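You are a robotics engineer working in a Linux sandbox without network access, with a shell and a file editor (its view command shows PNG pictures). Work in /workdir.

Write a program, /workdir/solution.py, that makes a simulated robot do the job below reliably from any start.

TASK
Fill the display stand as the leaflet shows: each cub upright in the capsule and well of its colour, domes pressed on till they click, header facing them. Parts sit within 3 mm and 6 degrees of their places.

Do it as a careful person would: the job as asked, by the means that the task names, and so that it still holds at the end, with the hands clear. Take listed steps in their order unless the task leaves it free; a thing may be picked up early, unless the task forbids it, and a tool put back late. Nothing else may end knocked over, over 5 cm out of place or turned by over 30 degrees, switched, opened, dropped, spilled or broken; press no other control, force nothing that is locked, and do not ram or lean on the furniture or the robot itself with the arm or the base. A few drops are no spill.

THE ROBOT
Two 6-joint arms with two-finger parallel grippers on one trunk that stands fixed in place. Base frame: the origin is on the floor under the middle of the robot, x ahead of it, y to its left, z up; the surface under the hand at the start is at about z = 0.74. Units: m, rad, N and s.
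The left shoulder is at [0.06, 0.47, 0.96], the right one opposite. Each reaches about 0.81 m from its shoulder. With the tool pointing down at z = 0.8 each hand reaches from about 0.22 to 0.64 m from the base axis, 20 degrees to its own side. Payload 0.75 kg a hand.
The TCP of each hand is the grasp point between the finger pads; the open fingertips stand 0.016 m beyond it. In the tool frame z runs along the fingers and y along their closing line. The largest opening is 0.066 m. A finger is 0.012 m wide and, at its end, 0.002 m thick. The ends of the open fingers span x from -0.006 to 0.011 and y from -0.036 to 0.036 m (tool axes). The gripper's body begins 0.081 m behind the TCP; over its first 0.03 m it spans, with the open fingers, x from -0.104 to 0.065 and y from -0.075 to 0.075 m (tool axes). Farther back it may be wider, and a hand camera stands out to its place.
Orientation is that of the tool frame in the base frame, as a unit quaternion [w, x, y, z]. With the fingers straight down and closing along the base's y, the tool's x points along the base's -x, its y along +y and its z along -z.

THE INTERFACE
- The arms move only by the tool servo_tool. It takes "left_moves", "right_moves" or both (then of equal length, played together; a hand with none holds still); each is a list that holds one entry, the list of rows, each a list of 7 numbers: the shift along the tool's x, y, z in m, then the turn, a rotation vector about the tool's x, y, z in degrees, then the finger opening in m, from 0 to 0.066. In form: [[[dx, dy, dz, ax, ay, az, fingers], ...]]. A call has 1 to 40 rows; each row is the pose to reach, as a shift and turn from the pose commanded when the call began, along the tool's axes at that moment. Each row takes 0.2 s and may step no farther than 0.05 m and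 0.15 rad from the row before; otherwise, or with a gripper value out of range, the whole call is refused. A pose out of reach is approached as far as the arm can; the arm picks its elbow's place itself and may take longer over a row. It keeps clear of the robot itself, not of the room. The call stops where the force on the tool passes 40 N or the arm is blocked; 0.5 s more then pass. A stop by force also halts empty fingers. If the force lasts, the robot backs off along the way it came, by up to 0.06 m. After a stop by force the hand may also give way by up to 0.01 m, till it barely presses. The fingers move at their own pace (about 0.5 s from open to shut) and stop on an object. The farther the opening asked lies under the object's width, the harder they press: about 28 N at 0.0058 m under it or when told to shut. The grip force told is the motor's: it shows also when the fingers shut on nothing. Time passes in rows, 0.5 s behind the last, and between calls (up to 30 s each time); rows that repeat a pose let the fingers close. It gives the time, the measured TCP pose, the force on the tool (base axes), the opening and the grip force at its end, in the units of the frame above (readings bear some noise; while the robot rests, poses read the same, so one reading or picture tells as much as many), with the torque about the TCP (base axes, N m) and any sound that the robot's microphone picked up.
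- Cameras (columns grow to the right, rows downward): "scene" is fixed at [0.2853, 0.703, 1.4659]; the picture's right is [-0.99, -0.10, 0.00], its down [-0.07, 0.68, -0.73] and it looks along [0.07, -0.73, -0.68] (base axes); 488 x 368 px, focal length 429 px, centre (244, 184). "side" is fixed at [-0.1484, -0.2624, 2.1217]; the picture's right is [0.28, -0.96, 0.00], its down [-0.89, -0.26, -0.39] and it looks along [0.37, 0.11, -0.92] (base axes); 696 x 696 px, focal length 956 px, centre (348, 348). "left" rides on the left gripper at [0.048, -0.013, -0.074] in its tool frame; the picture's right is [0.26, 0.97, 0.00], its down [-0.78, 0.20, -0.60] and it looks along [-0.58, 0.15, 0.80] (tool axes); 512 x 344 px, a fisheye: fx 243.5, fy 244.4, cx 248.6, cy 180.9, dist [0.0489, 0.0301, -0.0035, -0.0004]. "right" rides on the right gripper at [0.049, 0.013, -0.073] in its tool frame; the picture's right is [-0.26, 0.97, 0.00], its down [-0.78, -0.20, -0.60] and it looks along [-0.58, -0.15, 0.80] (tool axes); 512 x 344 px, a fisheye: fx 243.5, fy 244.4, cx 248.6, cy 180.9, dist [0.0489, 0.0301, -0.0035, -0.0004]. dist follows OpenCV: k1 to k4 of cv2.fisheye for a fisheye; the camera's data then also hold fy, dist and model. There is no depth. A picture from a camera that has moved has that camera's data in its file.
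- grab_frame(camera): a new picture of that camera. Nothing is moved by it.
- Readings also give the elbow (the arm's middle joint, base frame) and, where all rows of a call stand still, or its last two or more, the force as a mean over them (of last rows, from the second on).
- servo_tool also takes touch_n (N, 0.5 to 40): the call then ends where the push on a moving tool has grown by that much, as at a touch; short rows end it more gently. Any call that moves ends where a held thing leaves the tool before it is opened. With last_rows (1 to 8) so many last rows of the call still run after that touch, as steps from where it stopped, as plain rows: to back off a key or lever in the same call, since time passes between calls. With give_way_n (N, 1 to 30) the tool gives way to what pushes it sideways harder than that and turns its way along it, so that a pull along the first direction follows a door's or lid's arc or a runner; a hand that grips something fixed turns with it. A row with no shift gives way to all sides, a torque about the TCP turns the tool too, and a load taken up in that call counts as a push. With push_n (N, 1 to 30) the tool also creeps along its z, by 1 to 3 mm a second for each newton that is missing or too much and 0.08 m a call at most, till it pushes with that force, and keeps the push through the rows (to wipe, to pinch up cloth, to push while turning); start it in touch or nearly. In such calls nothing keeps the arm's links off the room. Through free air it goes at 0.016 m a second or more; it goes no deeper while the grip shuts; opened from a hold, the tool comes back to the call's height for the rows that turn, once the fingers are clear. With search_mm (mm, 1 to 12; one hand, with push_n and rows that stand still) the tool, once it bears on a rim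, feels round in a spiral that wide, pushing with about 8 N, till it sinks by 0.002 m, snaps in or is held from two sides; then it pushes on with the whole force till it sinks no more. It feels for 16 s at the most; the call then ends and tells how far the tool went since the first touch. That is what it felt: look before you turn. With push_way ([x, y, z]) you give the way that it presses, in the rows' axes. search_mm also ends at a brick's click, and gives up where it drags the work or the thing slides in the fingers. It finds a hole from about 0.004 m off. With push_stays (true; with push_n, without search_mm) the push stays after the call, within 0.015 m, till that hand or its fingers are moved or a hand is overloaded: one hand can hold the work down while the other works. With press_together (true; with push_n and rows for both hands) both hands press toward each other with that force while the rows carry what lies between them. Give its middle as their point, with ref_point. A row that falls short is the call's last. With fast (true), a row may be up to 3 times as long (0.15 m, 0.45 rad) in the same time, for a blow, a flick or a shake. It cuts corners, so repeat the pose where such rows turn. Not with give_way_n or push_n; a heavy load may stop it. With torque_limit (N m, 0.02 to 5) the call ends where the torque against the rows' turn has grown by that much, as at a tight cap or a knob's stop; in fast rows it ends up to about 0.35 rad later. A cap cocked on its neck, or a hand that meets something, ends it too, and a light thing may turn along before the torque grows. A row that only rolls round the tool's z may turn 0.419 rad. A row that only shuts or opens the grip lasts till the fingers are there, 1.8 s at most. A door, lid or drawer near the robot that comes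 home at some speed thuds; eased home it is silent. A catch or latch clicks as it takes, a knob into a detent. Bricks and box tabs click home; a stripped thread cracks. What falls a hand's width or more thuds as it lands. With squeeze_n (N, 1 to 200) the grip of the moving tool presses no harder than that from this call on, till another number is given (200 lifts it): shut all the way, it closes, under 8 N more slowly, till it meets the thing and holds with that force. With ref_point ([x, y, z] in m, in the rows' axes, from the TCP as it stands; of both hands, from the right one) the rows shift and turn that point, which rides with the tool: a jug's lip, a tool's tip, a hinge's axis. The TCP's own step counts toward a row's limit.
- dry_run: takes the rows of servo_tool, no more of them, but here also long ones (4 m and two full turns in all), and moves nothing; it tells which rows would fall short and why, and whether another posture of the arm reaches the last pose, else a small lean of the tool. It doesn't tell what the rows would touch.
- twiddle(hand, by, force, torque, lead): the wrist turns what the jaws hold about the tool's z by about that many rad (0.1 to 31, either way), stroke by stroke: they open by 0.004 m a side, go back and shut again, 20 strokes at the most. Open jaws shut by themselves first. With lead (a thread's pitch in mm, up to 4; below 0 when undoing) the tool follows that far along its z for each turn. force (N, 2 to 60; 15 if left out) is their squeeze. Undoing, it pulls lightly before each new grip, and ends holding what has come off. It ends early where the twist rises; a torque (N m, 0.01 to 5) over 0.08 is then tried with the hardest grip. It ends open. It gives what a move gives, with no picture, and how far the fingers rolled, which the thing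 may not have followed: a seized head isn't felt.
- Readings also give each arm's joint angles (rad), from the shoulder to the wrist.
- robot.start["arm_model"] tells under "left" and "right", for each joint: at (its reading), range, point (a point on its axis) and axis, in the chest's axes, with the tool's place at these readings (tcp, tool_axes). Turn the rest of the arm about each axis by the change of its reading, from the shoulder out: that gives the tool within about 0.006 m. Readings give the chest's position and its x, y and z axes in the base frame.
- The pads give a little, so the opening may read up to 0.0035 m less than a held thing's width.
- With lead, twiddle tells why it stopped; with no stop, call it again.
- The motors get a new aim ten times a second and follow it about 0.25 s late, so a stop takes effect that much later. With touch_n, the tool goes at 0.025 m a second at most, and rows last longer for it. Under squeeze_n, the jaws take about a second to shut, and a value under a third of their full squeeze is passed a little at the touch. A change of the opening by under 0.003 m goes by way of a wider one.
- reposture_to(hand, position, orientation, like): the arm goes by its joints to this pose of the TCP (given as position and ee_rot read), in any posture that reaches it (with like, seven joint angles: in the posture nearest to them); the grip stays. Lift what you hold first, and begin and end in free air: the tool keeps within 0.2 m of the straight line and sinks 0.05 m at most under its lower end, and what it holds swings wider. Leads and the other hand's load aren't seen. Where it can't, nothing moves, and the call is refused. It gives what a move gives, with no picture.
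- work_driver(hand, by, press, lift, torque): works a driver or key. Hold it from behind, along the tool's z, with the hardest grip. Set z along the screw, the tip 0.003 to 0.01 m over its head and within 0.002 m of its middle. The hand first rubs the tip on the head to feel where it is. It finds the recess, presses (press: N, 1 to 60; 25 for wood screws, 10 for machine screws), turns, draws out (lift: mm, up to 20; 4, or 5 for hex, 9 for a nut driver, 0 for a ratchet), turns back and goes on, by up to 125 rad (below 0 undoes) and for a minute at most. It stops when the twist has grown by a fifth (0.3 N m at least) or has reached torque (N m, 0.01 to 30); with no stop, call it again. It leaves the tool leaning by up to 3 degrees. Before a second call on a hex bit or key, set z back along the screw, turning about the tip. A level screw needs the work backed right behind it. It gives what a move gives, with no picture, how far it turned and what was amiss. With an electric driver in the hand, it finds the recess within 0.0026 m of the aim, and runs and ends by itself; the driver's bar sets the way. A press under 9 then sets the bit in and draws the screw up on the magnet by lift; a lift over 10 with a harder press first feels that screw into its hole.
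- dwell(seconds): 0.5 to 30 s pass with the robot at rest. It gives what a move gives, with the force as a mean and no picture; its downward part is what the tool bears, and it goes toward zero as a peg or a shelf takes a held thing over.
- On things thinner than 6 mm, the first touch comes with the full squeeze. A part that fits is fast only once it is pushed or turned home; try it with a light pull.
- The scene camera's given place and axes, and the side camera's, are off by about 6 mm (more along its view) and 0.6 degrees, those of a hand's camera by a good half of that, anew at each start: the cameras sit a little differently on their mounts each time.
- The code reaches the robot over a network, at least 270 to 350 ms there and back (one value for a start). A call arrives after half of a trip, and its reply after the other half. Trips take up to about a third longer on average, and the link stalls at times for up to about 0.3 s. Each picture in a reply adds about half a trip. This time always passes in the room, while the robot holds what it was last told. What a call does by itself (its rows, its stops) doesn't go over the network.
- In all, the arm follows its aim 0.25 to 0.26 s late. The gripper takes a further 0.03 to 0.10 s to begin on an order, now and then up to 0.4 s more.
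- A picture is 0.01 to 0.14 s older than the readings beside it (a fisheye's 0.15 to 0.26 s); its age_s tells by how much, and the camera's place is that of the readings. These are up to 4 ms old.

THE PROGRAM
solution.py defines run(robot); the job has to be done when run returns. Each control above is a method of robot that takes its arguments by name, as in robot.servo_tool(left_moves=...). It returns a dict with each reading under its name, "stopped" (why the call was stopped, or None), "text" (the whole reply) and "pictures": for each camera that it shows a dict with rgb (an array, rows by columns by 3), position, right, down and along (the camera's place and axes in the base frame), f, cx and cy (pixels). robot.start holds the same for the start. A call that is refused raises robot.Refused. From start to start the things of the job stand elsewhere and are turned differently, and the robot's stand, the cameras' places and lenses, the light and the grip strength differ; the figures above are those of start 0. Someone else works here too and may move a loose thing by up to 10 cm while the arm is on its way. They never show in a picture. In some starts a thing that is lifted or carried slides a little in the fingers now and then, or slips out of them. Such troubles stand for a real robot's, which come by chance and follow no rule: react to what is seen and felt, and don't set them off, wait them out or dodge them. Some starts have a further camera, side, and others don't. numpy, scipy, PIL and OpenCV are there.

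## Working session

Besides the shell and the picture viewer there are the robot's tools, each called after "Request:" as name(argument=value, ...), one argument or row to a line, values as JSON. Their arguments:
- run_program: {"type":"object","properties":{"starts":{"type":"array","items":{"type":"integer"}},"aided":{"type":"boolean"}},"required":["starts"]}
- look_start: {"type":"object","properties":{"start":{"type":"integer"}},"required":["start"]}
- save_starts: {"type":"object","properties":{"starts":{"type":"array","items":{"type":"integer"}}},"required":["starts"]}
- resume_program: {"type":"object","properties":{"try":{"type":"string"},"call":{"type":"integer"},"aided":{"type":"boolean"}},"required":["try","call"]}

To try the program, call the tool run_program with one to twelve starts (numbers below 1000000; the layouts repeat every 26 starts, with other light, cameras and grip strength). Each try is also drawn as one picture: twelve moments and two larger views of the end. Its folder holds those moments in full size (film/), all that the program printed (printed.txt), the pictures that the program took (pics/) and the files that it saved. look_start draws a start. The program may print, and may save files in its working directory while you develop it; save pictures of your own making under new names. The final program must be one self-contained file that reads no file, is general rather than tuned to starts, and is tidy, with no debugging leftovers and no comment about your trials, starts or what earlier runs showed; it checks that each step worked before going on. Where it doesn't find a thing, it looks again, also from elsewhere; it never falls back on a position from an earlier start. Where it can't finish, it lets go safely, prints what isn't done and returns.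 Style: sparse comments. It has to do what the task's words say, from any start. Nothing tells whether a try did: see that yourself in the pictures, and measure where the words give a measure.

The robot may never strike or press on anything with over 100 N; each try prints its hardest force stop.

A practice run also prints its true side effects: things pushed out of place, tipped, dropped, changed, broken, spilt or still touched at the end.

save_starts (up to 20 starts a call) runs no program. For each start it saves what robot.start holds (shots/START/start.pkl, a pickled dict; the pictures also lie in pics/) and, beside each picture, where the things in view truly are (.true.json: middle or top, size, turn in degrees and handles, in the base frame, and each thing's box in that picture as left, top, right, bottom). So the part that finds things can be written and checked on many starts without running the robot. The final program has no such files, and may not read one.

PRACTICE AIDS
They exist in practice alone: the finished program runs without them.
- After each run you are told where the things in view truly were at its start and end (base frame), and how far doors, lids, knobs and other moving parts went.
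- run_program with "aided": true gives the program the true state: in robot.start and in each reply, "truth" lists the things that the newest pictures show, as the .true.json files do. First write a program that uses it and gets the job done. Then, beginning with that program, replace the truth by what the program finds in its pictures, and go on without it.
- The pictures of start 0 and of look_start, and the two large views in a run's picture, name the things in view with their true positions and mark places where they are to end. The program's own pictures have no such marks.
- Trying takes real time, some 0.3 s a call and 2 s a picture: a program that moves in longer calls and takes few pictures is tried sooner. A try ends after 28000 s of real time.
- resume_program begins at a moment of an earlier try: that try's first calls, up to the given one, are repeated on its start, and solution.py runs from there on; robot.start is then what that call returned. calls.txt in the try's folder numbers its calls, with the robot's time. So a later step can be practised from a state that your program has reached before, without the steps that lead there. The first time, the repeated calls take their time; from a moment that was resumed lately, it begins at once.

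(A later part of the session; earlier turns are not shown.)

```bash
cd /workdir && cat src/g_plan.py src/h_scene.py
```

```text
# ---------------------------------------------------------------- planning

TRUNK = np.array([(0, 0, 0, 0.175, 0.7, 0, 0, 0.83), (0, 0, 0, 0.16, 0.7, 0, 0, 0.92),
                  (0.06, 0.47, 0, 0, 0, 0.1, 0, 1.0), (0.06, -0.47, 0, 0, 0, 0.1, 0, 1.0)])
HOVER = 0.045
# The direction, in tool axes, in which a hand camera has the clearest view.
AIM = np.array([-0.35, 0, 0.94])
RELAY_COST, HOPELESS = 3.0, 30.0
BODY = 0.001 * np.array(
    [(x, y, -81) for x in (-28, 0, 28) for y in range(-75, 76, 25)]
    + [(x, y, -78) for x in (47, 65) for y in (-33, -11, 11, 33)]
    + [(x, y, z) for x, z in ((-55, -90), (-80, -87), (-104, -90), (-104, -130)) for y in (-36, -12, 12, 36)]
    + [(45 * x, 45 * y, z) for x, y, _ in around(8) for z in (-140, -200, -240)])
# Where a part is pinched: height, how far the fingertips reach below that, its width, and the opening for it.
PINCH = {"insert": (0.0105, 0.003, 0.054, OPEN), "cup": (0.0165, 0.0045, 0.049, 0.064),
         "cub": (HEAD[2], 0.0055, 0.022, 0.04), "dome": (0.0045, 0.0025, 0.05, 0.064),
         "card": (0.101, 0.006, 0.003, 0.03)}


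def fingers(opening):
    s = np.array([0, 0.06, 0.14, 0.25, 0.4, 0.6, 0.8, 1])[:, None, None]
    points = np.r_[((1 - s) * FINGER[0, :4] + s * FINGER[0, 4:]).reshape(-1, 3), FINGER[1, :6]]
    return np.r_[finger_points(points, opening, -1), finger_points(points, opening, 1)]


def in_blocks(points, blocks):
    """Each point in the frame of each block: along, across and height."""
    dx, dy = points[..., 0, None] - blocks[:, 0], points[..., 1, None] - blocks[:, 1]
    cos, sin = np.cos(blocks[:, 2]), np.sin(blocks[:, 2])
    return cos * dx + sin * dy, cos * dy - sin * dx, points[..., -1, None]


def room_beside(points, blocks):
    """How far each point lies outside each block, seen from above."""
    x, y, _ = in_blocks(points, blocks)
    x, y = np.abs(x) - blocks[:, 3], np.abs(y) - blocks[:, 4]
    return np.hypot(np.maximum(x, 0), np.maximum(y, 0)) + np.minimum(np.maximum(x, y), 0) - blocks[:, 5]


def crowding(hands, points, blocks, scale=0.003):
    """Grows as points of the hand come near blocks or the table. Points far from the fingertips need more room."""
    if hands.ndim > 2 and len(hands) > 64:
        return np.concatenate([crowding(some, points, blocks, scale) for some in np.array_split(hands, len(hands) // 32)])
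    margin = 0.08 * np.maximum(FINGER[0, 0, 2] - points[:, 2], 0)[:, None]
    points = apply(hands, points)
    near = norm(blocks[:, :2] - hands[..., :2, 3].reshape(-1, 1, 2), axis=-1).min(0)
    blocks = blocks[near < 0.24 + norm(blocks[:, 3:6], axis=1)]
    z = points[..., 2:]
    room = np.concatenate([np.maximum(room_beside(points, blocks) - margin, 3 * (z - margin - blocks[:, 7])),
                           3 * (z - margin - TABLE) + 0.004], -1).min(-2)
    return 5 * (np.exp(-np.maximum(room, -0.03) / scale) + 20 * np.maximum(-room, 0) / scale).sum(-1)


def straining(arm, hands):
    """Grows as joints near their limits, and near poses at which the arm has fallen short."""
    slack = arm.slack(hands)
    cost = np.where(slack < -0.09, HOPELESS * (1 - slack), 2 * np.exp(-slack / 0.08))
    for T in arm.failed:
        cost = cost + 8 * np.exp(-(((hands - T) * (3, 3, 3, 18)) ** 2).sum((-1, -2)))
    return cost


def hidden(points, eye, blocks):
    """Which points lie behind or inside blocks."""
    facing = np.arctan2(eye[1] - blocks[:, 1], eye[0] - blocks[:, 0])
    blocks = np.c_[blocks[:, :2], np.where(blocks[:, 5] > 0, facing, blocks[:, 2]), blocks[:, 3:]]
    half = blocks[:, 3:5] + blocks[:, 5:6] * (0.8, 1)
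    low, high = np.c_[-half, blocks[:, 6]], np.c_[half, blocks[:, 7]]
    start, end = (np.stack(np.broadcast_arrays(*in_blocks(p, blocks)), -1) for p in (points, eye[None]))
    a, b = (low - start) / (end - start + 1e-12), (high - start) / (end - start + 1e-12)
    enter, leave = np.minimum(a, b).max(-1), np.maximum(a, b).min(-1)
    return ((enter < leave) & (leave > 0.01) & (enter < 1)).any(-1)


@functools.lru_cache(None)
def holds(kind):
    """Hand poses in a part's frame, by way of holding and heading, as it is picked and once the fingers have squared it,
    and how awkward each is. A small part is best held under the camera, and a cub by its face and the back of its head."""
    height, depth = PINCH[kind][:2]
    long = kind in ("insert", "card")
    headings = np.arange(0, 360, 180 if long else 10) * DEG
    leans = np.arange(-45, 76 if kind == "card" else 61, 5 if long else 7.5) * DEG
    places = {"insert": (0, -0.015, 0.015), "card": np.arange(-0.09, 0.091, 0.015)}.get(kind, (0,))
    skews = (0, -5, 5, -10, 10, -15, 15, -20, 20) if kind == "card" else (0,)
    best_lean, give = {"cub": (-24, 30), "dome": (-10, 40), "cup": (-5, 45), "insert": (-10, 35), "card": (0, 45)}[kind]
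    picking, holding, awkward = [], [], []
    for lean, x, skew in itertools.product(leans, places, skews):
        side = np.sin(lean)
        pad = np.array([0.0034 + 0.003 * side, 0, 0.0164 - (depth - 0.0049 * abs(side) + 0.003 * side ** 2) / np.cos(lean)])
        pad[2] = max(pad[2], 0.006)
        for hands, rot in ((picking, rx(skew * DEG) @ pointing(headings, lean)), (holding, pointing(headings, lean))):
            hands.append(pose((x, 0, height) - rot @ pad, rot))
        awkward.append(((lean / DEG - best_lean) / give) ** 2 + (x / (0.07 if kind == "card" else 0.015)) ** 2 + (skew / 5) ** 2)
    across = np.minimum((np.sin(headings) / 0.15) ** 2, 2.5) + 2.5 * np.minimum((np.sin(2 * headings) / 0.5) ** 2, 1)
    return np.array(picking), np.array(holding), np.array(awkward)[:, None] + across * (kind == "cub")


def squared(in_hand):
    """A flat-sided part's pose in the hand, once the fingers have squared it."""
    pad, normal = pose((0.003, 0, 0.013)), in_hand[:3, 1] * np.sign(in_hand[1, 1])
    T = pad @ pose(rot=turn(np.arccos(min(normal[1], 1)) * unit(np.cross(normal, (0, 1, 0))))) @ inv(pad) @ in_hand
    return shifted(T, (0, -T[1, 3], 0))


def arm_blocks(arm):
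    """Columns round an arm's hand and forearm."""
    T, q = arm.tcp, arm.motor
    wrist, elbow = T[:3, 3] - HAND * T[:3, 2], arm.shoulder + UPPER_ARM * (rz(q[0]) @ ry(q[1] + ELBOW_BEND))[:, 2]
    spots = [(apply(T, (-0.02, 0, -0.09)), 0.09)] + [(wrist + s * (elbow - wrist), 0.05) for s in (0, 0.3, 0.6)]
    return np.array([(x, y, 0, 0, 0, radius, z - radius, z + radius) for (x, y, z), radius in spots])


class Leg:
    """One pick and place by one arm. With a taker, the place is in the air and the other arm takes the part that way."""

    def __init__(self, cost, arm, hold, goal, taker=None):
        self.cost, self.arm, self.hold, self.goal, self.taker = cost, arm, hold, goal, taker


class Planner:
    def __init__(self, arms, things):
        self.arms, self.things = arms, things

    def blocks(self, thing=None, T=None):
        """Everything but a thing and, if it stands at T, the capsule that it is part of."""
        others = [other for other in self.things if other.T is not None and other is not thing]
        if T is not None and thing.kind in CLOUDS:
            others = [other for other in others
                      if other.kind not in CLOUDS or norm((other.middle() - thing.middle(T))[:2]) > 0.02]
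        return np.concatenate([TRUNK] + [other.blocks() for other in others])

    def efforts(self, thing, T, hands, blocks=None):
        """For each arm, the cost of standing and hovering at hand poses with a thing at T."""
        costs = np.array([np.maximum(straining(arm, hands), straining(arm, shifted(hands, 1.2 * HOVER * UP)))
                          for arm in self.arms])
        costs += (hands[..., 2, 1] / 0.15) ** 2 * (thing.kind != "card") + 30 * np.maximum(hands[..., 2, 2] + 0.25, 0)
        worth = costs.min(0) < HOPELESS
        costs[:, ~worth] += 30 * HOPELESS
        if blocks is not None and worth.any():
            costs[:, worth] += (crowding(hands[worth], fingers(PINCH[thing.kind][3]), blocks)
                                + crowding(hands[worth], BODY, np.r_[blocks, thing.blocks(T)]))
        return costs

    def ends(self, thing, T, blocks=None):
        hands, T = holds(thing.kind)[T is not thing.T], shifted(T, max(TABLE - T[2, 3], 0) * UP)
        return self.efforts(thing, T, T @ hands, blocks)

    def best_leg(self, thing, pick, place, goal):
        hands, _, awkward = holds(thing.kind)
        free = thing.kind in ROUND
        total = pick + awkward + (place.min(-1, keepdims=True) if free else place)
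        arm, way, heading = np.unravel_index(total.argmin(), total.shape)
        if free:
            goal = goal @ hands[way, place[arm, way].argmin()] @ inv(hands[way, heading])
        return Leg(total.min(), self.arms[arm], hands[way, heading], goal)

    def free_spots(self, thing):
        """Bare places on the table, with what each costs."""
        spots = flat(0, 0)[None].repeat(27 * 61, 0)
        spots[:, :2, 3] = np.mgrid[0.25:0.515:0.01, -0.3:0.305:0.01].reshape(2, -1).T
        blocks = np.concatenate([self.blocks(thing)] + [other.footprint() for other in self.things
                                                        if other.kind.endswith("tray") and other.T is not None])
        room = room_beside(spots[:, :3, 3], blocks).min(1)
        chosen = []
        for k in np.argsort(-room):
            if room[k] > min(thing.reach, 0.027) + 0.02 and all(norm(spots[k] - spots[j]) > 0.035 for j in chosen):
                chosen.append(k)
        return spots[chosen], blocks

    def handover(self, thing, pick, place, k):
        """The best way for arm k to pick the card up and hand it to the other one."""
        picking, hands, awkward = holds(thing.kind)
        picking, hands, ends = picking.reshape(-1, 4, 4), hands.reshape(-1, 4, 4), []
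        spots = np.array([flat(x, y, yaw * DEG, 0.83) for x in (0.3, 0.36, 0.42) for y in (-0.08, 0, 0.08)
                          for yaw in range(0, 360, 15)])
        cloud = np.r_[fingers(PINCH[thing.kind][3])[::2], BODY]
        for arm, costs in ((self.arms[k], pick[k]), (self.arms[1 - k], place[1 - k])):
            costs, chosen = (costs + awkward).ravel(), []
            for i in np.argsort(costs)[:600]:
                if len(chosen) < 50 and all(norm(apart(hands[i], hands[j]) * (8, 8, 8, 1, 1, 1)) > 0.2 for j in chosen):
                    chosen.append(i)
            in_air = straining(arm, spots[:, None] @ hands[chosen]) + straining(arm, spots[:, None] @ hands[chosen] @ pose(-0.05 * UP))
            ends.append((picking[chosen], costs[chosen] + in_air / 2, apply(hands[chosen], cloud)))
        (gives, giving, giver), (takes, taking, taker) = ends
        room = np.array([[cdist(a, b).min() for b in taker] for a in giver])
        total = giving[:, :, None] + taking[:, None] + 20 * np.exp(-(room - 0.02) / 0.012)
        total += crowding(spots, thing.underside(), self.blocks(thing), 0.012)[:, None, None]
        spot, i, j = np.unravel_index(total.argmin(), total.shape)
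        return Leg(total.min() + RELAY_COST, self.arms[k], gives[i], spots[spot], takes[j])

    def next_leg(self, thing, goal):
        """The move that takes a thing to its goal or, where that is easier, to a spot from which it can get there."""
        blocks = self.blocks(thing)
        pick, place = (self.ends(thing, T, self.blocks(thing, T)) for T in (thing.T, goal))
        best = self.best_leg(thing, pick, place, goal)
        if best.cost < RELAY_COST + pick.min() + place.min():
            return best
        if thing.kind == "card":
            return min(best, *(self.handover(thing, pick, place, k) for k in (0, 1)), key=lambda leg: leg.cost)
        spots, taken = self.free_spots(thing)

        def by_way_of(spot, blocks=None):
            there = self.ends(thing, spot, blocks)
            leg = self.best_leg(thing, pick, there, spot)
            leg.cost += RELAY_COST + self.best_leg(thing, there, place, goal).cost
            leg.cost += norm(spot[:3, 3] - thing.T[:3, 3]) + crowding(spot, thing.underside() + 0.004 * UP, taken, 0.004)
            return leg

        yaws = [0] if thing.kind in ROUND else np.arange(0, 360, 20) * DEG
        rough = sorted((by_way_of(spot @ flat(0, 0, yaw, 0)) for spot in spots for yaw in yaws), key=lambda leg: leg.cost)
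        return min([best] + [by_way_of(leg.goal, blocks) for leg in rough[:12] + rough[12:120:9]], key=lambda leg: leg.cost)

    def push_for(self, thing, leg):
        """The shift that a long part needs away from the trunk, as far as there is room, for a hand to fit over it."""
        away = unit(thing.T[:3, 1] * (1, 1, 0)) * np.sign(thing.T[0, 1])
        lack = TRUNK[0, 3] + 0.008 - apply(leg.arm.as_read(thing.T @ leg.hold), BODY)[:, 0].min()
        blocks = self.blocks(thing)[len(TRUNK):]
        for shift in np.arange(lack, 0.011, -0.002):
            if room_beside(apply(shifted(thing.T, shift * away), thing.underside()), blocks).min() > 0.01:
                return shift * away
        return None

    def spot_for(self, arm):
        """A free place on the table for the thing as it is held."""
        thing = arm.held
        spots, taken = self.free_spots(thing)
        goals = np.concatenate([turned(spot, range(0, 360, 20)) for spot in spots[:25]])
        hands = goals @ inv(thing.in_hand)
        cost = self.efforts(thing, goals[0], hands)[self.arms.index(arm)]
        cost += crowding(hands, self.outline(arm), taken) + norm(hands[:, :3, 3] - arm.tcp[:3, 3], axis=1)
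        return goals[cost.argmin()]

    def vantage(self, arm, point, distance, dislike):
        """A pose from which the hand's camera looks at a point. dislike prices the directions of view."""
        leans, headings = np.meshgrid(np.arange(-20, 56, 7.5) * DEG, np.arange(0, 360, 10) * DEG)
        rot = pointing(headings.ravel(), leans.ravel())
        aims = rot @ AIM
        hands = pose(point - distance * aims - rot @ arm.mount[:3, 3], rot)
        cost = straining(arm, hands) + dislike(aims) + (arm.ik(hands)[:, 5] / 2.5) ** 2
        cost += crowding(hands, self.outline(arm), self.obstacles(arm), 0.012)
        return hands[cost.argmin()], cost.min()

    def obstacles(self, arm):
        return np.r_[self.blocks(arm.held), arm_blocks(self.arms[arm is self.arms[0]])]

    def outline(self, arm, opening=0):
        """Points on the hand and on what it holds."""
        points = np.r_[fingers(max(opening, arm.gap)), BODY]
        return np.r_[points, apply(arm.held.in_hand, arm.held.underside())] if arm.held else points

    def route(self, arm, goal, opening):
        """Poses that lead to a goal by the lowest path that keeps well clear of everything."""
        points, blocks = self.outline(arm, opening), self.obstacles(arm)
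        ends, paths = np.array([arm.polar(arm.tcp), arm.polar(goal)]), []
        for rise, back, lean in itertools.product((0, 0.02, 0.04, 0.07, 0.1, 0.14, 0.19), (0, 0.05, 0.12), (1, 0.2)):
            over = ends.copy()
            over[:, 2] = np.maximum(ends[:, 2], ends[:, 2].min() + rise)
            over[:, 0] = np.minimum(over[:, 0], np.sqrt(0.575 ** 2 - (over[:, 2] + HAND * np.cos(over[:, 4])
                                                                      - arm.shoulder[2]) ** 2))
            over[:, 0] = np.where(over[:, 2] > ends[:, 2], over[:, 0], ends[:, 0])
            inner = np.c_[np.minimum(over[:, 0], over[:, 0].max() - back), over[:, 1:4], lean * over[:, 4:]]
            stations = [ends[0], over[0], inner[0], inner[1], over[1], ends[1]]
            poses = arm.sweep(stations, 0.02)
            cost = crowding(poses, points, blocks, 0.012).mean() + 0.3 * straining(arm, poses).mean()
            paths.append((cost + 4 * rise + 3 * back - 0.5 * lean, stations))
        return arm.sweep(min(paths, key=lambda path: path[0])[1])


# ---------------------------------------------------------------- what is where

LEAST_SCORE = {"stand": 0.45, "insert": 0.65, "card": 0.62, "cup tray": 0.5, "cub tray": 0.55, "leaflet": 0.55,
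               "cup": 0.7, "cub": 0.4, "dome": 0.8}
# The share of a thing's edges that fit when its pose is beyond doubt, and below which it isn't there.
SURE = {"stand": 0.6, "insert": 0.6, "cup": 0.6, "cub": 0.68, "dome": 0.5, "card": 0.5}
LEAST_SHARE = {"stand": 0.35, "insert": 0.4, "cup": 0.35, "cub": 0.5, "dome": 0.33, "card": 0.35}
RESTING, ASKEW = prior((10, 10, 3), (0.7, 0.7, 9)), prior((10, 10, 5), (12, 12, 12))
# How freely a part sits in the hand, in mm and degrees along the tool's axes, and the angles it may swing by.
# A dome's outline says nothing of its tilt.
IN_HAND = {"insert": ((3, 1.5, 2), (0.7, 3, 0.7), range(-8, 9, 4)), "cup": ((3, 1.5, 2), (3, 4, 3), range(-30, 31, 10)),
           "cub": ((3, 1.5, 2), (3, 4, 3), range(-30, 31, 10)), "dome": ((3, 1.5, 2), (0.1, 0.1, 0.1), [0]),
           "card": ((4, 0.2, 4), (0.1, 4, 0.1), range(-20, 21, 4))}
# Heights of the seats over the insert's underside.
SEAT = {"cup": 0.006, "cub": 0.010, "dome": 0.0245}


class Scene:
    def __init__(self):
        self.stand, self.insert, self.card, self.holder = map(Thing, ("stand", "insert", "card", "holder"))
        self.cups, self.cubs, self.domes = ([Thing(kind, colour) for colour in COLOURS] for kind in SEAT)
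        self.trays, self.leaflet = [Thing("cup tray"), Thing("cub tray")], Thing("leaflet")
        self.parts = [self.insert, *self.cups, *self.cubs, *self.domes, self.card]
        self.things = [self.stand, *self.parts, self.holder, *self.trays, self.leaflet]
        self.stand.mounted = True

    def place_of(self, thing):
        """Where a part belongs, in the stand's frame."""
        if thing is self.card:
            return pose((0, 0.036, 0.008))
        recess = pose((0, -0.0112, 0.008))
        return recess if thing is self.insert else shifted(recess, well(thing.colour) + SEAT[thing.kind] * UP)

    def goal_of(self, thing):
        return self.stand.T @ self.place_of(thing)

    def floor(self, point):
        """The height of the table or tray under a point."""
        inside = [room_beside(point, tray.footprint()) < 0 for tray in self.trays if tray.T is not None]
        return TABLE + 0.004 * np.any(inside)

    def free_cells(self, thing):
        """The cells that no other thing takes up and where this one has not been looked for in vain."""
        free = (CELLS[..., 0] > 0.55) if thing is self.leaflet else (CELLS[..., 0] > 0.17)
        under = [*self.trays, self.holder] + self.display * (thing.kind == "cub" and self.insert.mounted)
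        for other in self.things:
            if other.T is not None and other is not thing and other not in under:
                room = 0.11 if thing is self.leaflet else 0.012
                free = free & (room_beside(CELLS, other.footprint())[..., 0] > room * (not thing.kind.endswith("tray")))
        for point in thing.absent:
            free = free & (norm(CELLS - point[:2], axis=-1) > 0.025)
        return free

    def find(self, chart, things, near=None):
        """Places things on the chart, the clearest of each kind first. Those that don't show are left without a pose."""
        allowed = True if near is None else norm(CELLS - near[:2], axis=-1) < 0.18
        for kind in LEAST_SCORE:
            wanted = [thing for thing in things if thing.kind == kind]
            for thing in wanted:
                thing.T = None
            while wanted:
                matches = [(*chart.match(thing, allowed & self.free_cells(thing)), thing) for thing in wanted]
                score, T, thing = max(matches, key=lambda match: match[0])
                wanted.remove(thing)
                if score > LEAST_SCORE[kind]:
                    thing.T = shifted(T, (self.floor(T[:3, 3]) - TABLE) * (kind in CLOUDS) * UP)
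        if self.stand in things and self.stand.T is not None:
            views = sorted(chart.views, key=lambda view: norm(view.pose[:3, 3] - self.stand.T[:3, 3]))
            views = [view for view in views if in_view(view, self.stand) > 0.7][:5]
            self.stand.T = max(turned(self.stand.T, (0, 180)),
                               key=lambda T: sum(sight(view, stand_edges, T)[1] for view in views))
        if self.card in things and self.card.T is not None:
            self.holder.T = shifted(self.card.T, -0.006 * UP)

    def shape_of(self, things):
        """The edges of things that nothing hides, as one body in the frame of the first."""
        T = things[0].T
        solid = [thing for thing in self.things if thing.T is not None and thing.kind != "dome"]
        blocks = [np.concatenate([other.blocks() for other in solid if other is not thing] + [TRUNK]) for thing in things]

        def shape(eye):
            edges = []
            for thing, others in zip(things, blocks):
                relative = inv(T) @ thing.T
                for edge in thing.edges(apply(inv(relative), eye)):
                    edges.append(edge.only(~hidden(apply(thing.T, edge.points), apply(T, eye), others)).moved(relative))
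            return joined(edges)

        return shape

    def measure(self, things, view, weights, poses=None, span=0.0):
        """Fits things, as one body, to a picture, beginning at the likeliest of some poses of the first.
        Returns that thing's pose and the share of the edges that fit."""
        shape, poses, fits = self.shape_of(things), [things[0].T] if poses is None else poses, []
        for start in (search(view, shape, poses, span) if span else poses)[:1 + min(len(poses) // 6, 5)]:
            no_spin = np.r_[0, 0, 0, start[:3, 2]] * 500 * (things[0].kind in ROUND)
            fits.append(fit([view], [shape], [start], [np.vstack([weights, no_spin])])[0][:2])
        return max(fits, key=lambda result: result[1])

    def guesses(self, thing, known):
        """Ever wider guesses at how a loose thing lies: poses, and how firmly to keep to them."""
        seat = self.goal_of(thing)
        at_seat = thing.kind in CLOUDS and norm((thing.middle() - seat[:3, 3])[:2]) < 0.025
        floor = seat[2, 3] if at_seat else self.floor(thing.middle())
        turns = [0] if known or thing.kind in ROUND else range(0, 360, 15) if thing.kind == "cub" else range(-6, 7, 3)
        if tilt_of(thing.T) < 3 * DEG:
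            yield turned(thing.resting(rz(yaw_of(thing.T)), floor), turns), RESTING
        yield turned(thing.T, [0] if thing.kind in ROUND else (-6, 0, 6)), ASKEW
        if thing.kind in CLOUDS and not known and at_seat:
            yield [seat @ pose(0.002 * UP, turn(tilt * DEG * way) @ rz(spin * DEG)) for tilt in (16, 32, 48)
                   for way in around(12) for spin in ((-30, 0, 30) if thing.kind == "cub" else [0])], ASKEW
        elif thing.kind in CLOUDS and not known:
            spins = range(0, 360, 45) if thing.kind == "cub" else [0]
            tilts = (0, 85) if thing.kind == "cub" else (0, 25, 60, 95, 135, 180)
            yield [thing.resting(rz(yaw * DEG) @ ry(tilt * DEG) @ rz(spin * DEG), floor) for tilt in tilts
                   for yaw in range(0, 360, 20) for spin in (spins if tilt else [0])], ASKEW

    def see_loose(self, thing, view, known=False):
        """Measures a thing near where it is thought, or known, to be. False if it isn't there."""
        best = (None, LEAST_SHARE[thing.kind] - 0.05)
        for poses, weights in self.guesses(thing, known):
            T, share = self.measure([thing], view, weights, poses, 0.006 if known else 0.018)
            best = (T, share) if share > best[1] + 0.05 else best
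            if share > SURE[thing.kind] or thing.kind == "dome" and share > LEAST_SHARE["dome"]:
                break
        if best[0] is not None:
            thing.T = best[0]
        return best[0] is not None

    def see_card(self, view):
        """Measures the card from its front or back. False if it isn't there."""
        T, share = self.measure([self.card], view, prior((10, 10, 5), (4, 4, 8)), turned(self.card.T, (-6, 0, 6)), 0.018)
        if share > LEAST_SHARE["card"]:
            self.card.T = T
        return share > LEAST_SHARE["card"]

    @property
    def display(self):
        return [member for member in (self.stand, self.insert, *self.cups) if member.mounted]

    def move_display(self, T):
        change = T @ inv(self.stand.T)
        for thing in self.things:
            if thing.mounted:
                thing.T = change @ thing.T

    def see_display(self, view, doubt, thing=None):
        """Measures the stand and what is mounted on it, lastly the cup that a thing goes into.
        doubt is how many mm off it may be. False if it isn't there."""
        T, share = self.measure(self.display, view, prior((doubt, doubt, min(doubt, 5)), (1, 1, doubt / 2)),
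                                turned(levelled(self.stand.T), np.array([-1, 0, 1]) * doubt / 8), 0.0012 * doubt)
        if share < LEAST_SHARE["stand"]:
            return False
        self.move_display(T)
        if thing and thing.kind in ("cub", "dome"):
            cup = self.cups[COLOURS.index(thing.colour)]
            T, share = self.measure([cup], view, prior((0.7, 0.7, 0.4), (0.1, 0.1, 0.1)))
            if share > LEAST_SHARE["cup"]:
                self.move_display(shifted(self.stand.T, T[:3, 3] - cup.T[:3, 3]))
        return True

    def register(self, view, things):
        """Corrects a picture's place by things in it."""
        T, share = self.measure(things, view, prior((10, 10, 6), (1, 1, 2)), span=0.018)
        if share > LEAST_SHARE[things[0].kind]:
            view.correction = things[0].T @ inv(T)

    def see_against_display(self, thing, views, weights):
        """Measures a long part and the display together, in pictures from two sides. False if they don't show."""
        (stand, share, _), (T, own_share, _) = fit(
            views, [self.shape_of(self.display), self.shape_of([thing])], [levelled(self.stand.T), thing.T],
            [prior((5, 5, 5), (0.4, 0.4, 2)), weights])
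        if share < LEAST_SHARE["stand"] or own_share < LEAST_SHARE[thing.kind]:
            return False
        self.move_display(stand)
        thing.T = T
        return True

    def error_of(self, thing, views):
        """How far a part is off its seat: mm sideways and in height, degrees of tilt and of turn. None if it isn't there."""
        thing.T = self.goal_of(thing)
        if len(views) > 1:
            self.register(views[1], self.display)
            seen = self.see_against_display(thing, views, prior((4, 4, 4), (2, 2, 2)))
        else:
            poses = turned(thing.T, range(-24, 25, 8) if thing.kind == "cub" else [0])
            thing.T, share = self.measure([thing], views[0], prior((2, 2, 1.5), (5, 5, 12)), poses, 0.003)
            seen = share > LEAST_SHARE[thing.kind]
        error = apart(thing.T, self.goal_of(thing))
        middle = 1000 * (thing.middle() - thing.middle(self.goal_of(thing)))
        return np.array([norm(middle[:2]), middle[2], norm(error[3:5]) / DEG, error[5] / DEG]) if seen else None

    def see_held(self, arm, view):
        """Measures how a thing sits between the fingers, where it may have slid. False if it can't be made out."""
        thing, hand = arm.held, arm.tcp
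        shifts, turns, slides = IN_HAND[thing.kind]
        weights = prior(shifts, turns, hand[:3, :3])
        if thing is self.card:
            thing.T = hand @ squared(thing.in_hand)
        T, share = self.measure([thing], view, weights)
        if share < SURE[thing.kind]:
            pad = pose((0.003, 0, 0.013))
            slid = [hand @ pad @ pose((0, 0, z), ry(angle * DEG)) @ inv(hand @ pad) @ thing.T
                    for z in (0, 0.004) for angle in slides]
            T, share = max((T, share), self.measure([thing], view, weights / 1.5, slid, 0.0075),
                           key=lambda result: result[1] + 0.1 * (result[0] is T))
        if share > LEAST_SHARE[thing.kind]:
            thing.T, thing.in_hand = T, inv(hand) @ T
        return share > LEAST_SHARE[thing.kind]
```

```bash
cd /workdir && cat src/c_view.py src/d_fit.py
```

```text
# ---------------------------------------------------------------- pictures

def camera_pose(picture):
    u, _, v = np.linalg.svd(np.c_[picture["right"], picture["down"], picture["along"]])
    return pose(picture["position"], u @ v)


def sample(image, uv, how=cv2.INTER_LINEAR):
    points = np.asarray(uv, np.float32).reshape(-1, 2)
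    padded = np.zeros((-(-len(points) // 1024) * 1024 or 1024, 2), np.float32)
    padded[:len(points)] = points
    out = cv2.remap(image, padded.reshape(-1, 1024, 2), None, how, borderMode=cv2.BORDER_REPLICATE)
    return out.reshape((-1,) + image.shape[2:])[:len(points)].reshape(uv.shape[:-1] + image.shape[2:])


class Lens:
    def __init__(self, picture):
        self.size = np.array(picture["rgb"].shape[1::-1])
        self.focal = np.array([picture["f"], picture.get("fy", picture["f"])])
        self.centre = np.array([picture["cx"], picture["cy"]])
        self.fisheye = picture.get("model") == "fisheye"
        if self.fisheye:
            self.angles = np.linspace(0, 1.6, 1601)
            self.radii = self.angles * np.polyval(np.r_[picture["dist"][::-1], 1], self.angles ** 2)

    def project(self, points):
        if not self.fisheye:
            return self.centre + self.focal * points[..., :2] / np.maximum(points[..., 2:], 1e-6)
        off = np.hypot(points[..., 0], points[..., 1]) + 1e-12
        radius = np.interp(np.arctan2(off, points[..., 2]), self.angles, self.radii)
        return self.centre + self.focal * points[..., :2] * (radius / off)[..., None]

    def rays(self, uv):
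        xy = (np.asarray(uv, float) - self.centre) / self.focal
        radius = norm(xy, axis=-1, keepdims=True) + 1e-12
        angle = np.interp(radius, self.radii, self.angles) if self.fisheye else np.arctan(radius)
        return np.concatenate([np.sin(angle) * xy / radius, np.cos(angle)], -1)

    def inside(self, uv):
        within = ((uv > 1) & (uv < self.size - 2)).all(-1)
        return within & (norm(uv - self.centre, axis=-1) < 1.12 * self.focal[0])


HUES = {"pink": 336, "blue": 214, "yellow": 47, "green": 145, "purple": 283}
COLOURS = ("pink", "blue", "yellow")
CHROMA = np.array([[1, 0], [-0.5, 0.866], [-0.5, -0.866]], np.float32)
# Two convex pieces of a finger: x, distance outside the opening, z.
FINGER = 0.001 * np.array([
    [(-1.5, 0, 16.4), (8.3, 0, 16.4), (8.3, 2.3, 16.4), (-1.5, 2.3, 16.4),
     (-27, 6, -56), (23, 6, -56), (23, 33, -56), (-27, 33, -56)],
    [(19, 5, -36), (19, 24, -36), (29, 5, -47), (29, 26, -47), (31, 6, -54), (31, 28, -54),
     (-27, 6, -70), (24, 40, -70)]])


def finger_points(points, gap, side):
    return (np.asarray(points) + (0, gap / 2, 0)) * (1, side, 1)


class View:
    """One picture, white-balanced on the grey table, with the place it was taken from."""

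    def __init__(self, picture, arm=None, white=None):
        self.lens, self.arm, self.given, self.correction = Lens(picture), arm, camera_pose(picture), np.eye(4)
        if arm:
            self.gap, self.motor = arm.gap, arm.ik(self.given @ inv(arm.given_mount))
            if np.abs(self.motor - arm.motor).max() > 0.01:
                self.motor = arm.motor
        self.white = self.table_colour(picture["rgb"]) if white is None else white
        self.rgb = picture["rgb"].astype(np.float32) / self.white.astype(np.float32)

    @property
    def pose(self):
        return self.correction @ self.arm.fk(self.motor + self.arm.offset) @ self.arm.mount if self.arm else self.given

    def project(self, points):
        return self.lens.project(apply(inv(self.pose), points))

    def on_level(self, uv, z):
        camera = self.pose
        rays = self.lens.rays(uv) @ camera[:3, :3].T
        return camera[:3, 3] + rays * ((z - camera[2, 3]) / np.minimum(rays[..., 2], -1e-3))[..., None]

    def table_colour(self, rgb):
        x, y = np.meshgrid(np.arange(0.22, 0.7, 0.01), np.arange(-0.5, 0.55, 0.01))
        uv = self.project(np.stack([x, y, 0 * x + TABLE], -1).reshape(-1, 3))
        pixels = sample(rgb.astype(np.float32), uv[self.clear(uv)]) + 1
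        pixels = pixels[pixels.sum(1) > np.percentile(pixels.sum(1), 35)]
        return np.median(pixels / pixels.mean(1, keepdims=True), 0) * np.percentile(pixels.mean(1), 35)

    def fingers(self):
        mask = np.zeros(self.lens.size[::-1], np.uint8)
        s = np.linspace(0, 1, 7)[:, None, None, None]
        for piece, side in itertools.product(FINGER, (-1, 1)):
            corners = apply(inv(self.arm.mount), finger_points(piece, self.gap, side))
            chords = self.lens.project(s * corners + (1 - s) * corners[:, None]).round().astype(np.int32)
            for i, j, k in itertools.combinations(range(len(piece)), 3):
                cv2.fillPoly(mask, [np.r_[chords[:, i, j], chords[:, j, k], chords[:, k, i]]], 255)
        return cv2.dilate(mask, np.ones((5, 5), np.uint8))

    def clear(self, uv):
        """Which picture points are neither outside nor behind the fingers."""
        inside = self.lens.inside(uv)
        return inside & (sample(self.fingers, uv) < 128) if self.arm else inside

    @functools.lru_cache(40)
    def image(self, name, blur=0):
        """How much each pixel shows of a colour, of light, of darkness or of a dome's bluish haze."""
        if blur:
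            return cv2.GaussianBlur(self.image(name), (0, 0), blur)
        light = self.rgb @ np.full(3, 1 / 3, np.float32)
        if name in HUES:
            chroma = self.rgb @ (CHROMA @ rz(HUES[name] * DEG)[:2, :2]).astype(np.float32)
            return np.maximum(chroma[..., 0] - np.abs(chroma[..., 1]), 0) / (cv2.blur(light, (25, 25)) + 0.25)
        if name == "glass":
            tint = (self.rgb - light[..., None]) / (light[..., None] + 0.1) - np.float32([-0.05, 0.02, 0.03])
            return np.minimum(light, 0.65) - 0.2 * np.log(norm(cv2.GaussianBlur(tint, (0, 0), 0.8), axis=-1) + 0.03)
        return {"light": light, "dark": -light, "no red": -self.rgb[..., 0], "no blue": -self.rgb[..., 2]}[name]


# ---------------------------------------------------------------- fitting shapes to edges

class Edge:
    """Model points where an image falls outwards, has a thin ridge, or steps either way."""

    def __init__(self, image, points, along, outward, kind="fall"):
        self.image, self.points, self.kind = image, np.asarray(points, float), kind
        self.along, self.outward = (np.broadcast_to(v, self.points.shape) for v in (along, outward))

    def only(self, keep):
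        return Edge(self.image, self.points[keep], self.along[keep], self.outward[keep], self.kind)

    def moved(self, T):
        return Edge(self.image, apply(T, self.points), self.along @ T[:3, :3].T, self.outward @ T[:3, :3].T, self.kind)

    def seen(self, lens, C):
        uv, ahead, out = (lens.project(apply(C, self.points + 1e-4 * d)) for d in (0, self.along, self.outward))
        normal = unit((ahead - uv)[:, ::-1] * (1, -1))
        return uv, normal * np.where(((out - uv) * normal).sum(1) < 0, -1, 1)[:, None]


def joined(edges):
    groups = {}
    for edge in edges:
        groups.setdefault((edge.image, edge.kind), []).append((edge.points, edge.along, edge.outward))
    return [Edge(image, *map(np.concatenate, zip(*parts)), kind) for (image, kind), parts in groups.items()]


def straight(image, a, b, outward, count, margin=0.08, kind="fall"):
    a, b = np.asarray(a, float), np.asarray(b, float)
    return Edge(image, a + np.linspace(margin, 1 - margin, count)[:, None] * (b - a), unit(b - a), outward, kind)


def around(count):
    a = np.linspace(0, 2 * np.pi, count, endpoint=False)
    return np.c_[np.cos(a), np.sin(a), 0 * a]


def circle(image, centre, radius, count, kind="fall"):
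    out = around(count)
    return Edge(image, centre + radius * out, np.cross(UP, out), out, kind)


def lathe(profile, count=72):
    return np.concatenate([r * around(count) + z * UP for r, z in profile])


def outline(image, cloud, eye, count, kind="fall"):
    """The silhouette of a convex cloud of points."""
    view = unit(cloud.mean(0) - eye)
    side = unit(np.cross(view, np.eye(3)[np.abs(view).argmin()]))
    out = around(count) @ np.array([side, np.cross(view, side), view])
    rays = cloud - eye
    points = cloud[((rays @ out.T) / (rays @ view)[:, None]).argmax(0)]
    along = np.cross(view, out)
    return Edge(image, points, along, unit(np.cross(along, points - eye)), kind)


def box_outline(image, boxes, eye, spacing, least, kind="fall"):
    """The silhouette of boxes, each given by two corners."""
    edges = []
    for box, along, (i, j) in itertools.product(boxes, range(3), np.ndindex(2, 2)):
        u, v = (along + 1) % 3, (along + 2) % 3
        out = np.zeros(3)
        out[[u, v]] = 2 * i - 1, 2 * j - 1
        ends = box.copy()
        ends[:, u], ends[:, v] = box[i, u], box[j, v]
        if ((eye - ends[0]) * out > 0).sum() == 1:
            count = max(int(norm(ends[1] - ends[0]) / spacing) + 1, least)
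            edges.append(straight(image, *ends, out, count, 0.5 / count, kind))
    edge = joined(edges)[0]
    reach = (boxes[:, :, None] - eye) / (edge.points + 0.0003 * edge.outward - eye + 1e-12)
    return edge.only(~(reach.min(1).max(-1) < reach.max(1).min(-1)).any(0))


def lumps_outline(names, centres, radii, eye):
    """The silhouettes of each colour in a cluster of ellipsoids."""
    edges, origins = [], (eye - centres) / radii
    for name, centre, radius, e in zip(names, centres, radii, origins):
        side = unit(np.cross(e, np.eye(3)[np.abs(e).argmin()]))
        ring = around(int(8 + 2600 * radius.max())) @ np.array([side, np.cross(unit(e), side), e])
        ring = e / (e @ e) + np.sqrt(max(1 - 1 / (e @ e), 0)) * ring
        points, out = centre + radius * ring, unit(ring / radius)
        rays = (points + 0.0003 * out - eye)[:, None] / radii
        nearest = -(rays * origins).sum(-1) / (rays * rays).sum(-1)
        covered = (norm(origins + nearest[..., None] * rays, axis=-1) < 1) & ((nearest < 1) | (names == name))
        if name:
            edges.append(Edge(name, points, np.cross(out, points - eye), out).only(~covered.any(1)))
    return joined(edges)


def response(view, edge, uv, normal, width):
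    image = view.image(edge.image, 0.6 * width)
    inner, outer = (sample(image, uv + s * width * normal) for s in (-1.5, 1.5))
    if edge.kind == "ridge":
        return 2 * sample(image, uv) - inner - outer
    return inner - outer if edge.kind == "fall" else np.abs(inner - outer)


def trace(view, edges, C, reach, masked=True):
    """Finds the edges within reach pixels. Returns model points, found places, normals and how many were in view."""
    steps = np.arange(-reach - 2, reach + 2.01, 0.5)
    found, in_view = [], 0
    for edge in edges:
        uv, normal = edge.seen(view.lens, C)
        line = uv[:, None] + normal[:, None] * steps[:, None]
        profile = sample(view.image(edge.image), line, cv2.INTER_CUBIC)
        order = 2 if edge.kind == "ridge" else 1
        gain = -5 * ndimage.gaussian_filter1d(profile, 1.0 + order, axis=1, order=order, mode="nearest")
        gain = np.abs(gain) if edge.kind == "step" else gain
        k = (gain * np.exp(-0.5 * (steps / reach) ** 2))[:, 4:-4].argmax(1) + 4
        a, b, c = (gain[np.arange(len(k)), k + d] for d in (-1, 0, 1))
        shift = steps[k] + 0.25 * np.clip((c - a) / np.maximum(2 * b - a - c, 1e-6), -2, 2)
        place = uv + normal * shift[:, None]
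        clear = view.clear(uv) & view.clear(place) if masked else view.lens.inside(uv)
        good = clear & (b > 0.025) & (b > 0.93 * np.maximum(a, c))
        found.append((edge.points[good], place[good], normal[good]))
        in_view += clear.sum()
    return (*map(np.concatenate, zip(*found)), in_view)


def misses(lens, C, traced):
    points, place, normal = traced[:3]
    return ((lens.project(apply(C, points)) - place) * normal).sum(1)


def softened(miss, scale):
    """Residuals whose squares sum to a Cauchy loss, so that stray edges count little."""
    return np.sign(miss) * scale * np.sqrt(np.log1p((miss / scale) ** 2))


def solve(residuals, count, rounds=12):
    return least_squares(residuals, np.zeros(count), x_scale=0.01, method="lm",
                         max_nfev=rounds * (count + 1), xtol=1e-4, ftol=1e-4).x


def finger_edges(gap):
    corners = 0.001 * np.array([(-1.46, 0, 16.45), (8.27, 0, 16.35), (-21.42, 5.44, -40),
                                (8.27, 2.31, 16.35), (15.73, 17.52, -20)])
    edges = []
    for side in (-1, 1):
        a, b, c, d, e = finger_points(corners, gap, side)
        edges += [straight("dark", a, a + 0.76 * (c - a), (-1, 0, 0), 16), straight("dark", a, b, UP, 7, 0.25),
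                  straight("dark", d, d + 0.9 * (e - d), (0, side, 0), 14, 0.11)]
    return joined(edges)


def find_mount(arm, views):
    """Sets where the hand camera truly sits, from the fingertips in its pictures."""
    lens, C = views[0].lens, inv(arm.given_mount)
    shifts = 0.001 * np.array(list(itertools.product(range(-8, 9), range(-8, 9), range(-16, 17))))
    score = 0
    for edge in finger_edges(views[0].gap):
        uv = lens.project(apply(C, edge.points) - shifts[:, None])
        score += np.clip(response(views[0], edge, uv, edge.seen(lens, C)[1], 1.5), -0.3, 0.3).sum(1)
    x = np.r_[shifts[score.argmax()], 0, 0, 0]
    for reach in (4, 3, 2):
        traced = [trace(view, finger_edges(view.gap), inv(twist(x)) @ C, reach, False) for view in views]
        x = x + solve(lambda d: np.concatenate([softened(misses(lens, inv(twist(x + d)) @ C, t), reach / 5)
                                                for t in traced] + [(x + d) / 0.02]), 6)
    arm.mount = arm.given_mount @ twist(x)


def search(view, shape, poses, span):
    """Shifts each pose on the level to where the shape's edges answer best. Returns them, the best first."""
    step = max(0.0015, span / 12)
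    ticks = np.arange(-span, span + step / 2, step)
    shifts, to_camera, found = np.stack(np.meshgrid(ticks, ticks, [0.0]), -1).reshape(-1, 3), inv(view.pose), []
    for T in poses:
        C, score = to_camera @ T, np.zeros(len(shifts))
        width = float(np.clip(np.round(1.6 * step * view.lens.focal[0] / norm(C[:3, 3])) / 2, 1, 4))
        for edge in shape(inv(C)[:3, 3]):
            uv = view.lens.project(apply(C, edge.points) + (shifts @ to_camera[:3, :3].T)[:, None])
            gain = np.clip(response(view, edge, uv, edge.seen(view.lens, C)[1], width), -0.15, 0.15)
            score += (gain * view.clear(uv)).sum(1)
        found.append((score.max(), shifted(T, shifts[score.argmax()])))
    return [T for _, T in sorted(found, key=lambda item: -item[0])]


def prior(shift, rotation, axes=np.eye(3)):
    """Weights for a pose that is expected within so many mm along, and degrees about, three axes."""
    return np.kron(np.eye(2), axes.T) / np.r_[0.001 * np.array(shift), DEG * np.array(rotation)][:, None]


def fit(views, shapes, poses, weights, reaches=(5, 3, 2)):
    """Refines the poses of shapes on the edges, each held to its first pose by its weights. Views after the first may
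    be a little off their places. Returns for each shape its pose, the share of its edges that fit, and those traced."""
    hub = pose(poses[0][:3, 3])
    weights = 0.7 * block_diag(*weights, *[prior((5, 5, 5), (1, 1, 1))] * (len(views) - 1))
    cameras, x = [inv(view.pose) for view in views], np.zeros(6 * (len(poses) + len(views) - 1))

    def sightings(x):
        x = x.reshape(-1, 6)
        slips = [np.eye(4)] + [hub @ twist(d) @ inv(hub) for d in x[len(poses):]]
        return [(view, shape, C @ slip @ displaced(T, d))
                for shape, T, d in zip(shapes, poses, x) for view, C, slip in zip(views, cameras, slips)]

    def all_misses(x):
        return [misses(view.lens, C, t) for (view, _, C), t in zip(sightings(x), traced)]

    for reach in reaches:
        traced = [trace(view, shape(inv(C)[:3, 3]), C, reach) for view, shape, C in sightings(x)]
        x = x + solve(lambda d: np.r_[softened(np.concatenate(all_misses(x + d)), reach / 4), weights @ (x + d)], len(x))
    counts = np.reshape([(np.exp(-miss ** 2).sum(), t[3]) for miss, t in zip(all_misses(x), traced)], (len(poses), -1, 2))
    return [(displaced(T, d), hits / max(seen, 20), t)
            for T, d, (hits, seen), t in zip(poses, x.reshape(-1, 6), counts.sum(1), traced[::len(views)])]
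```

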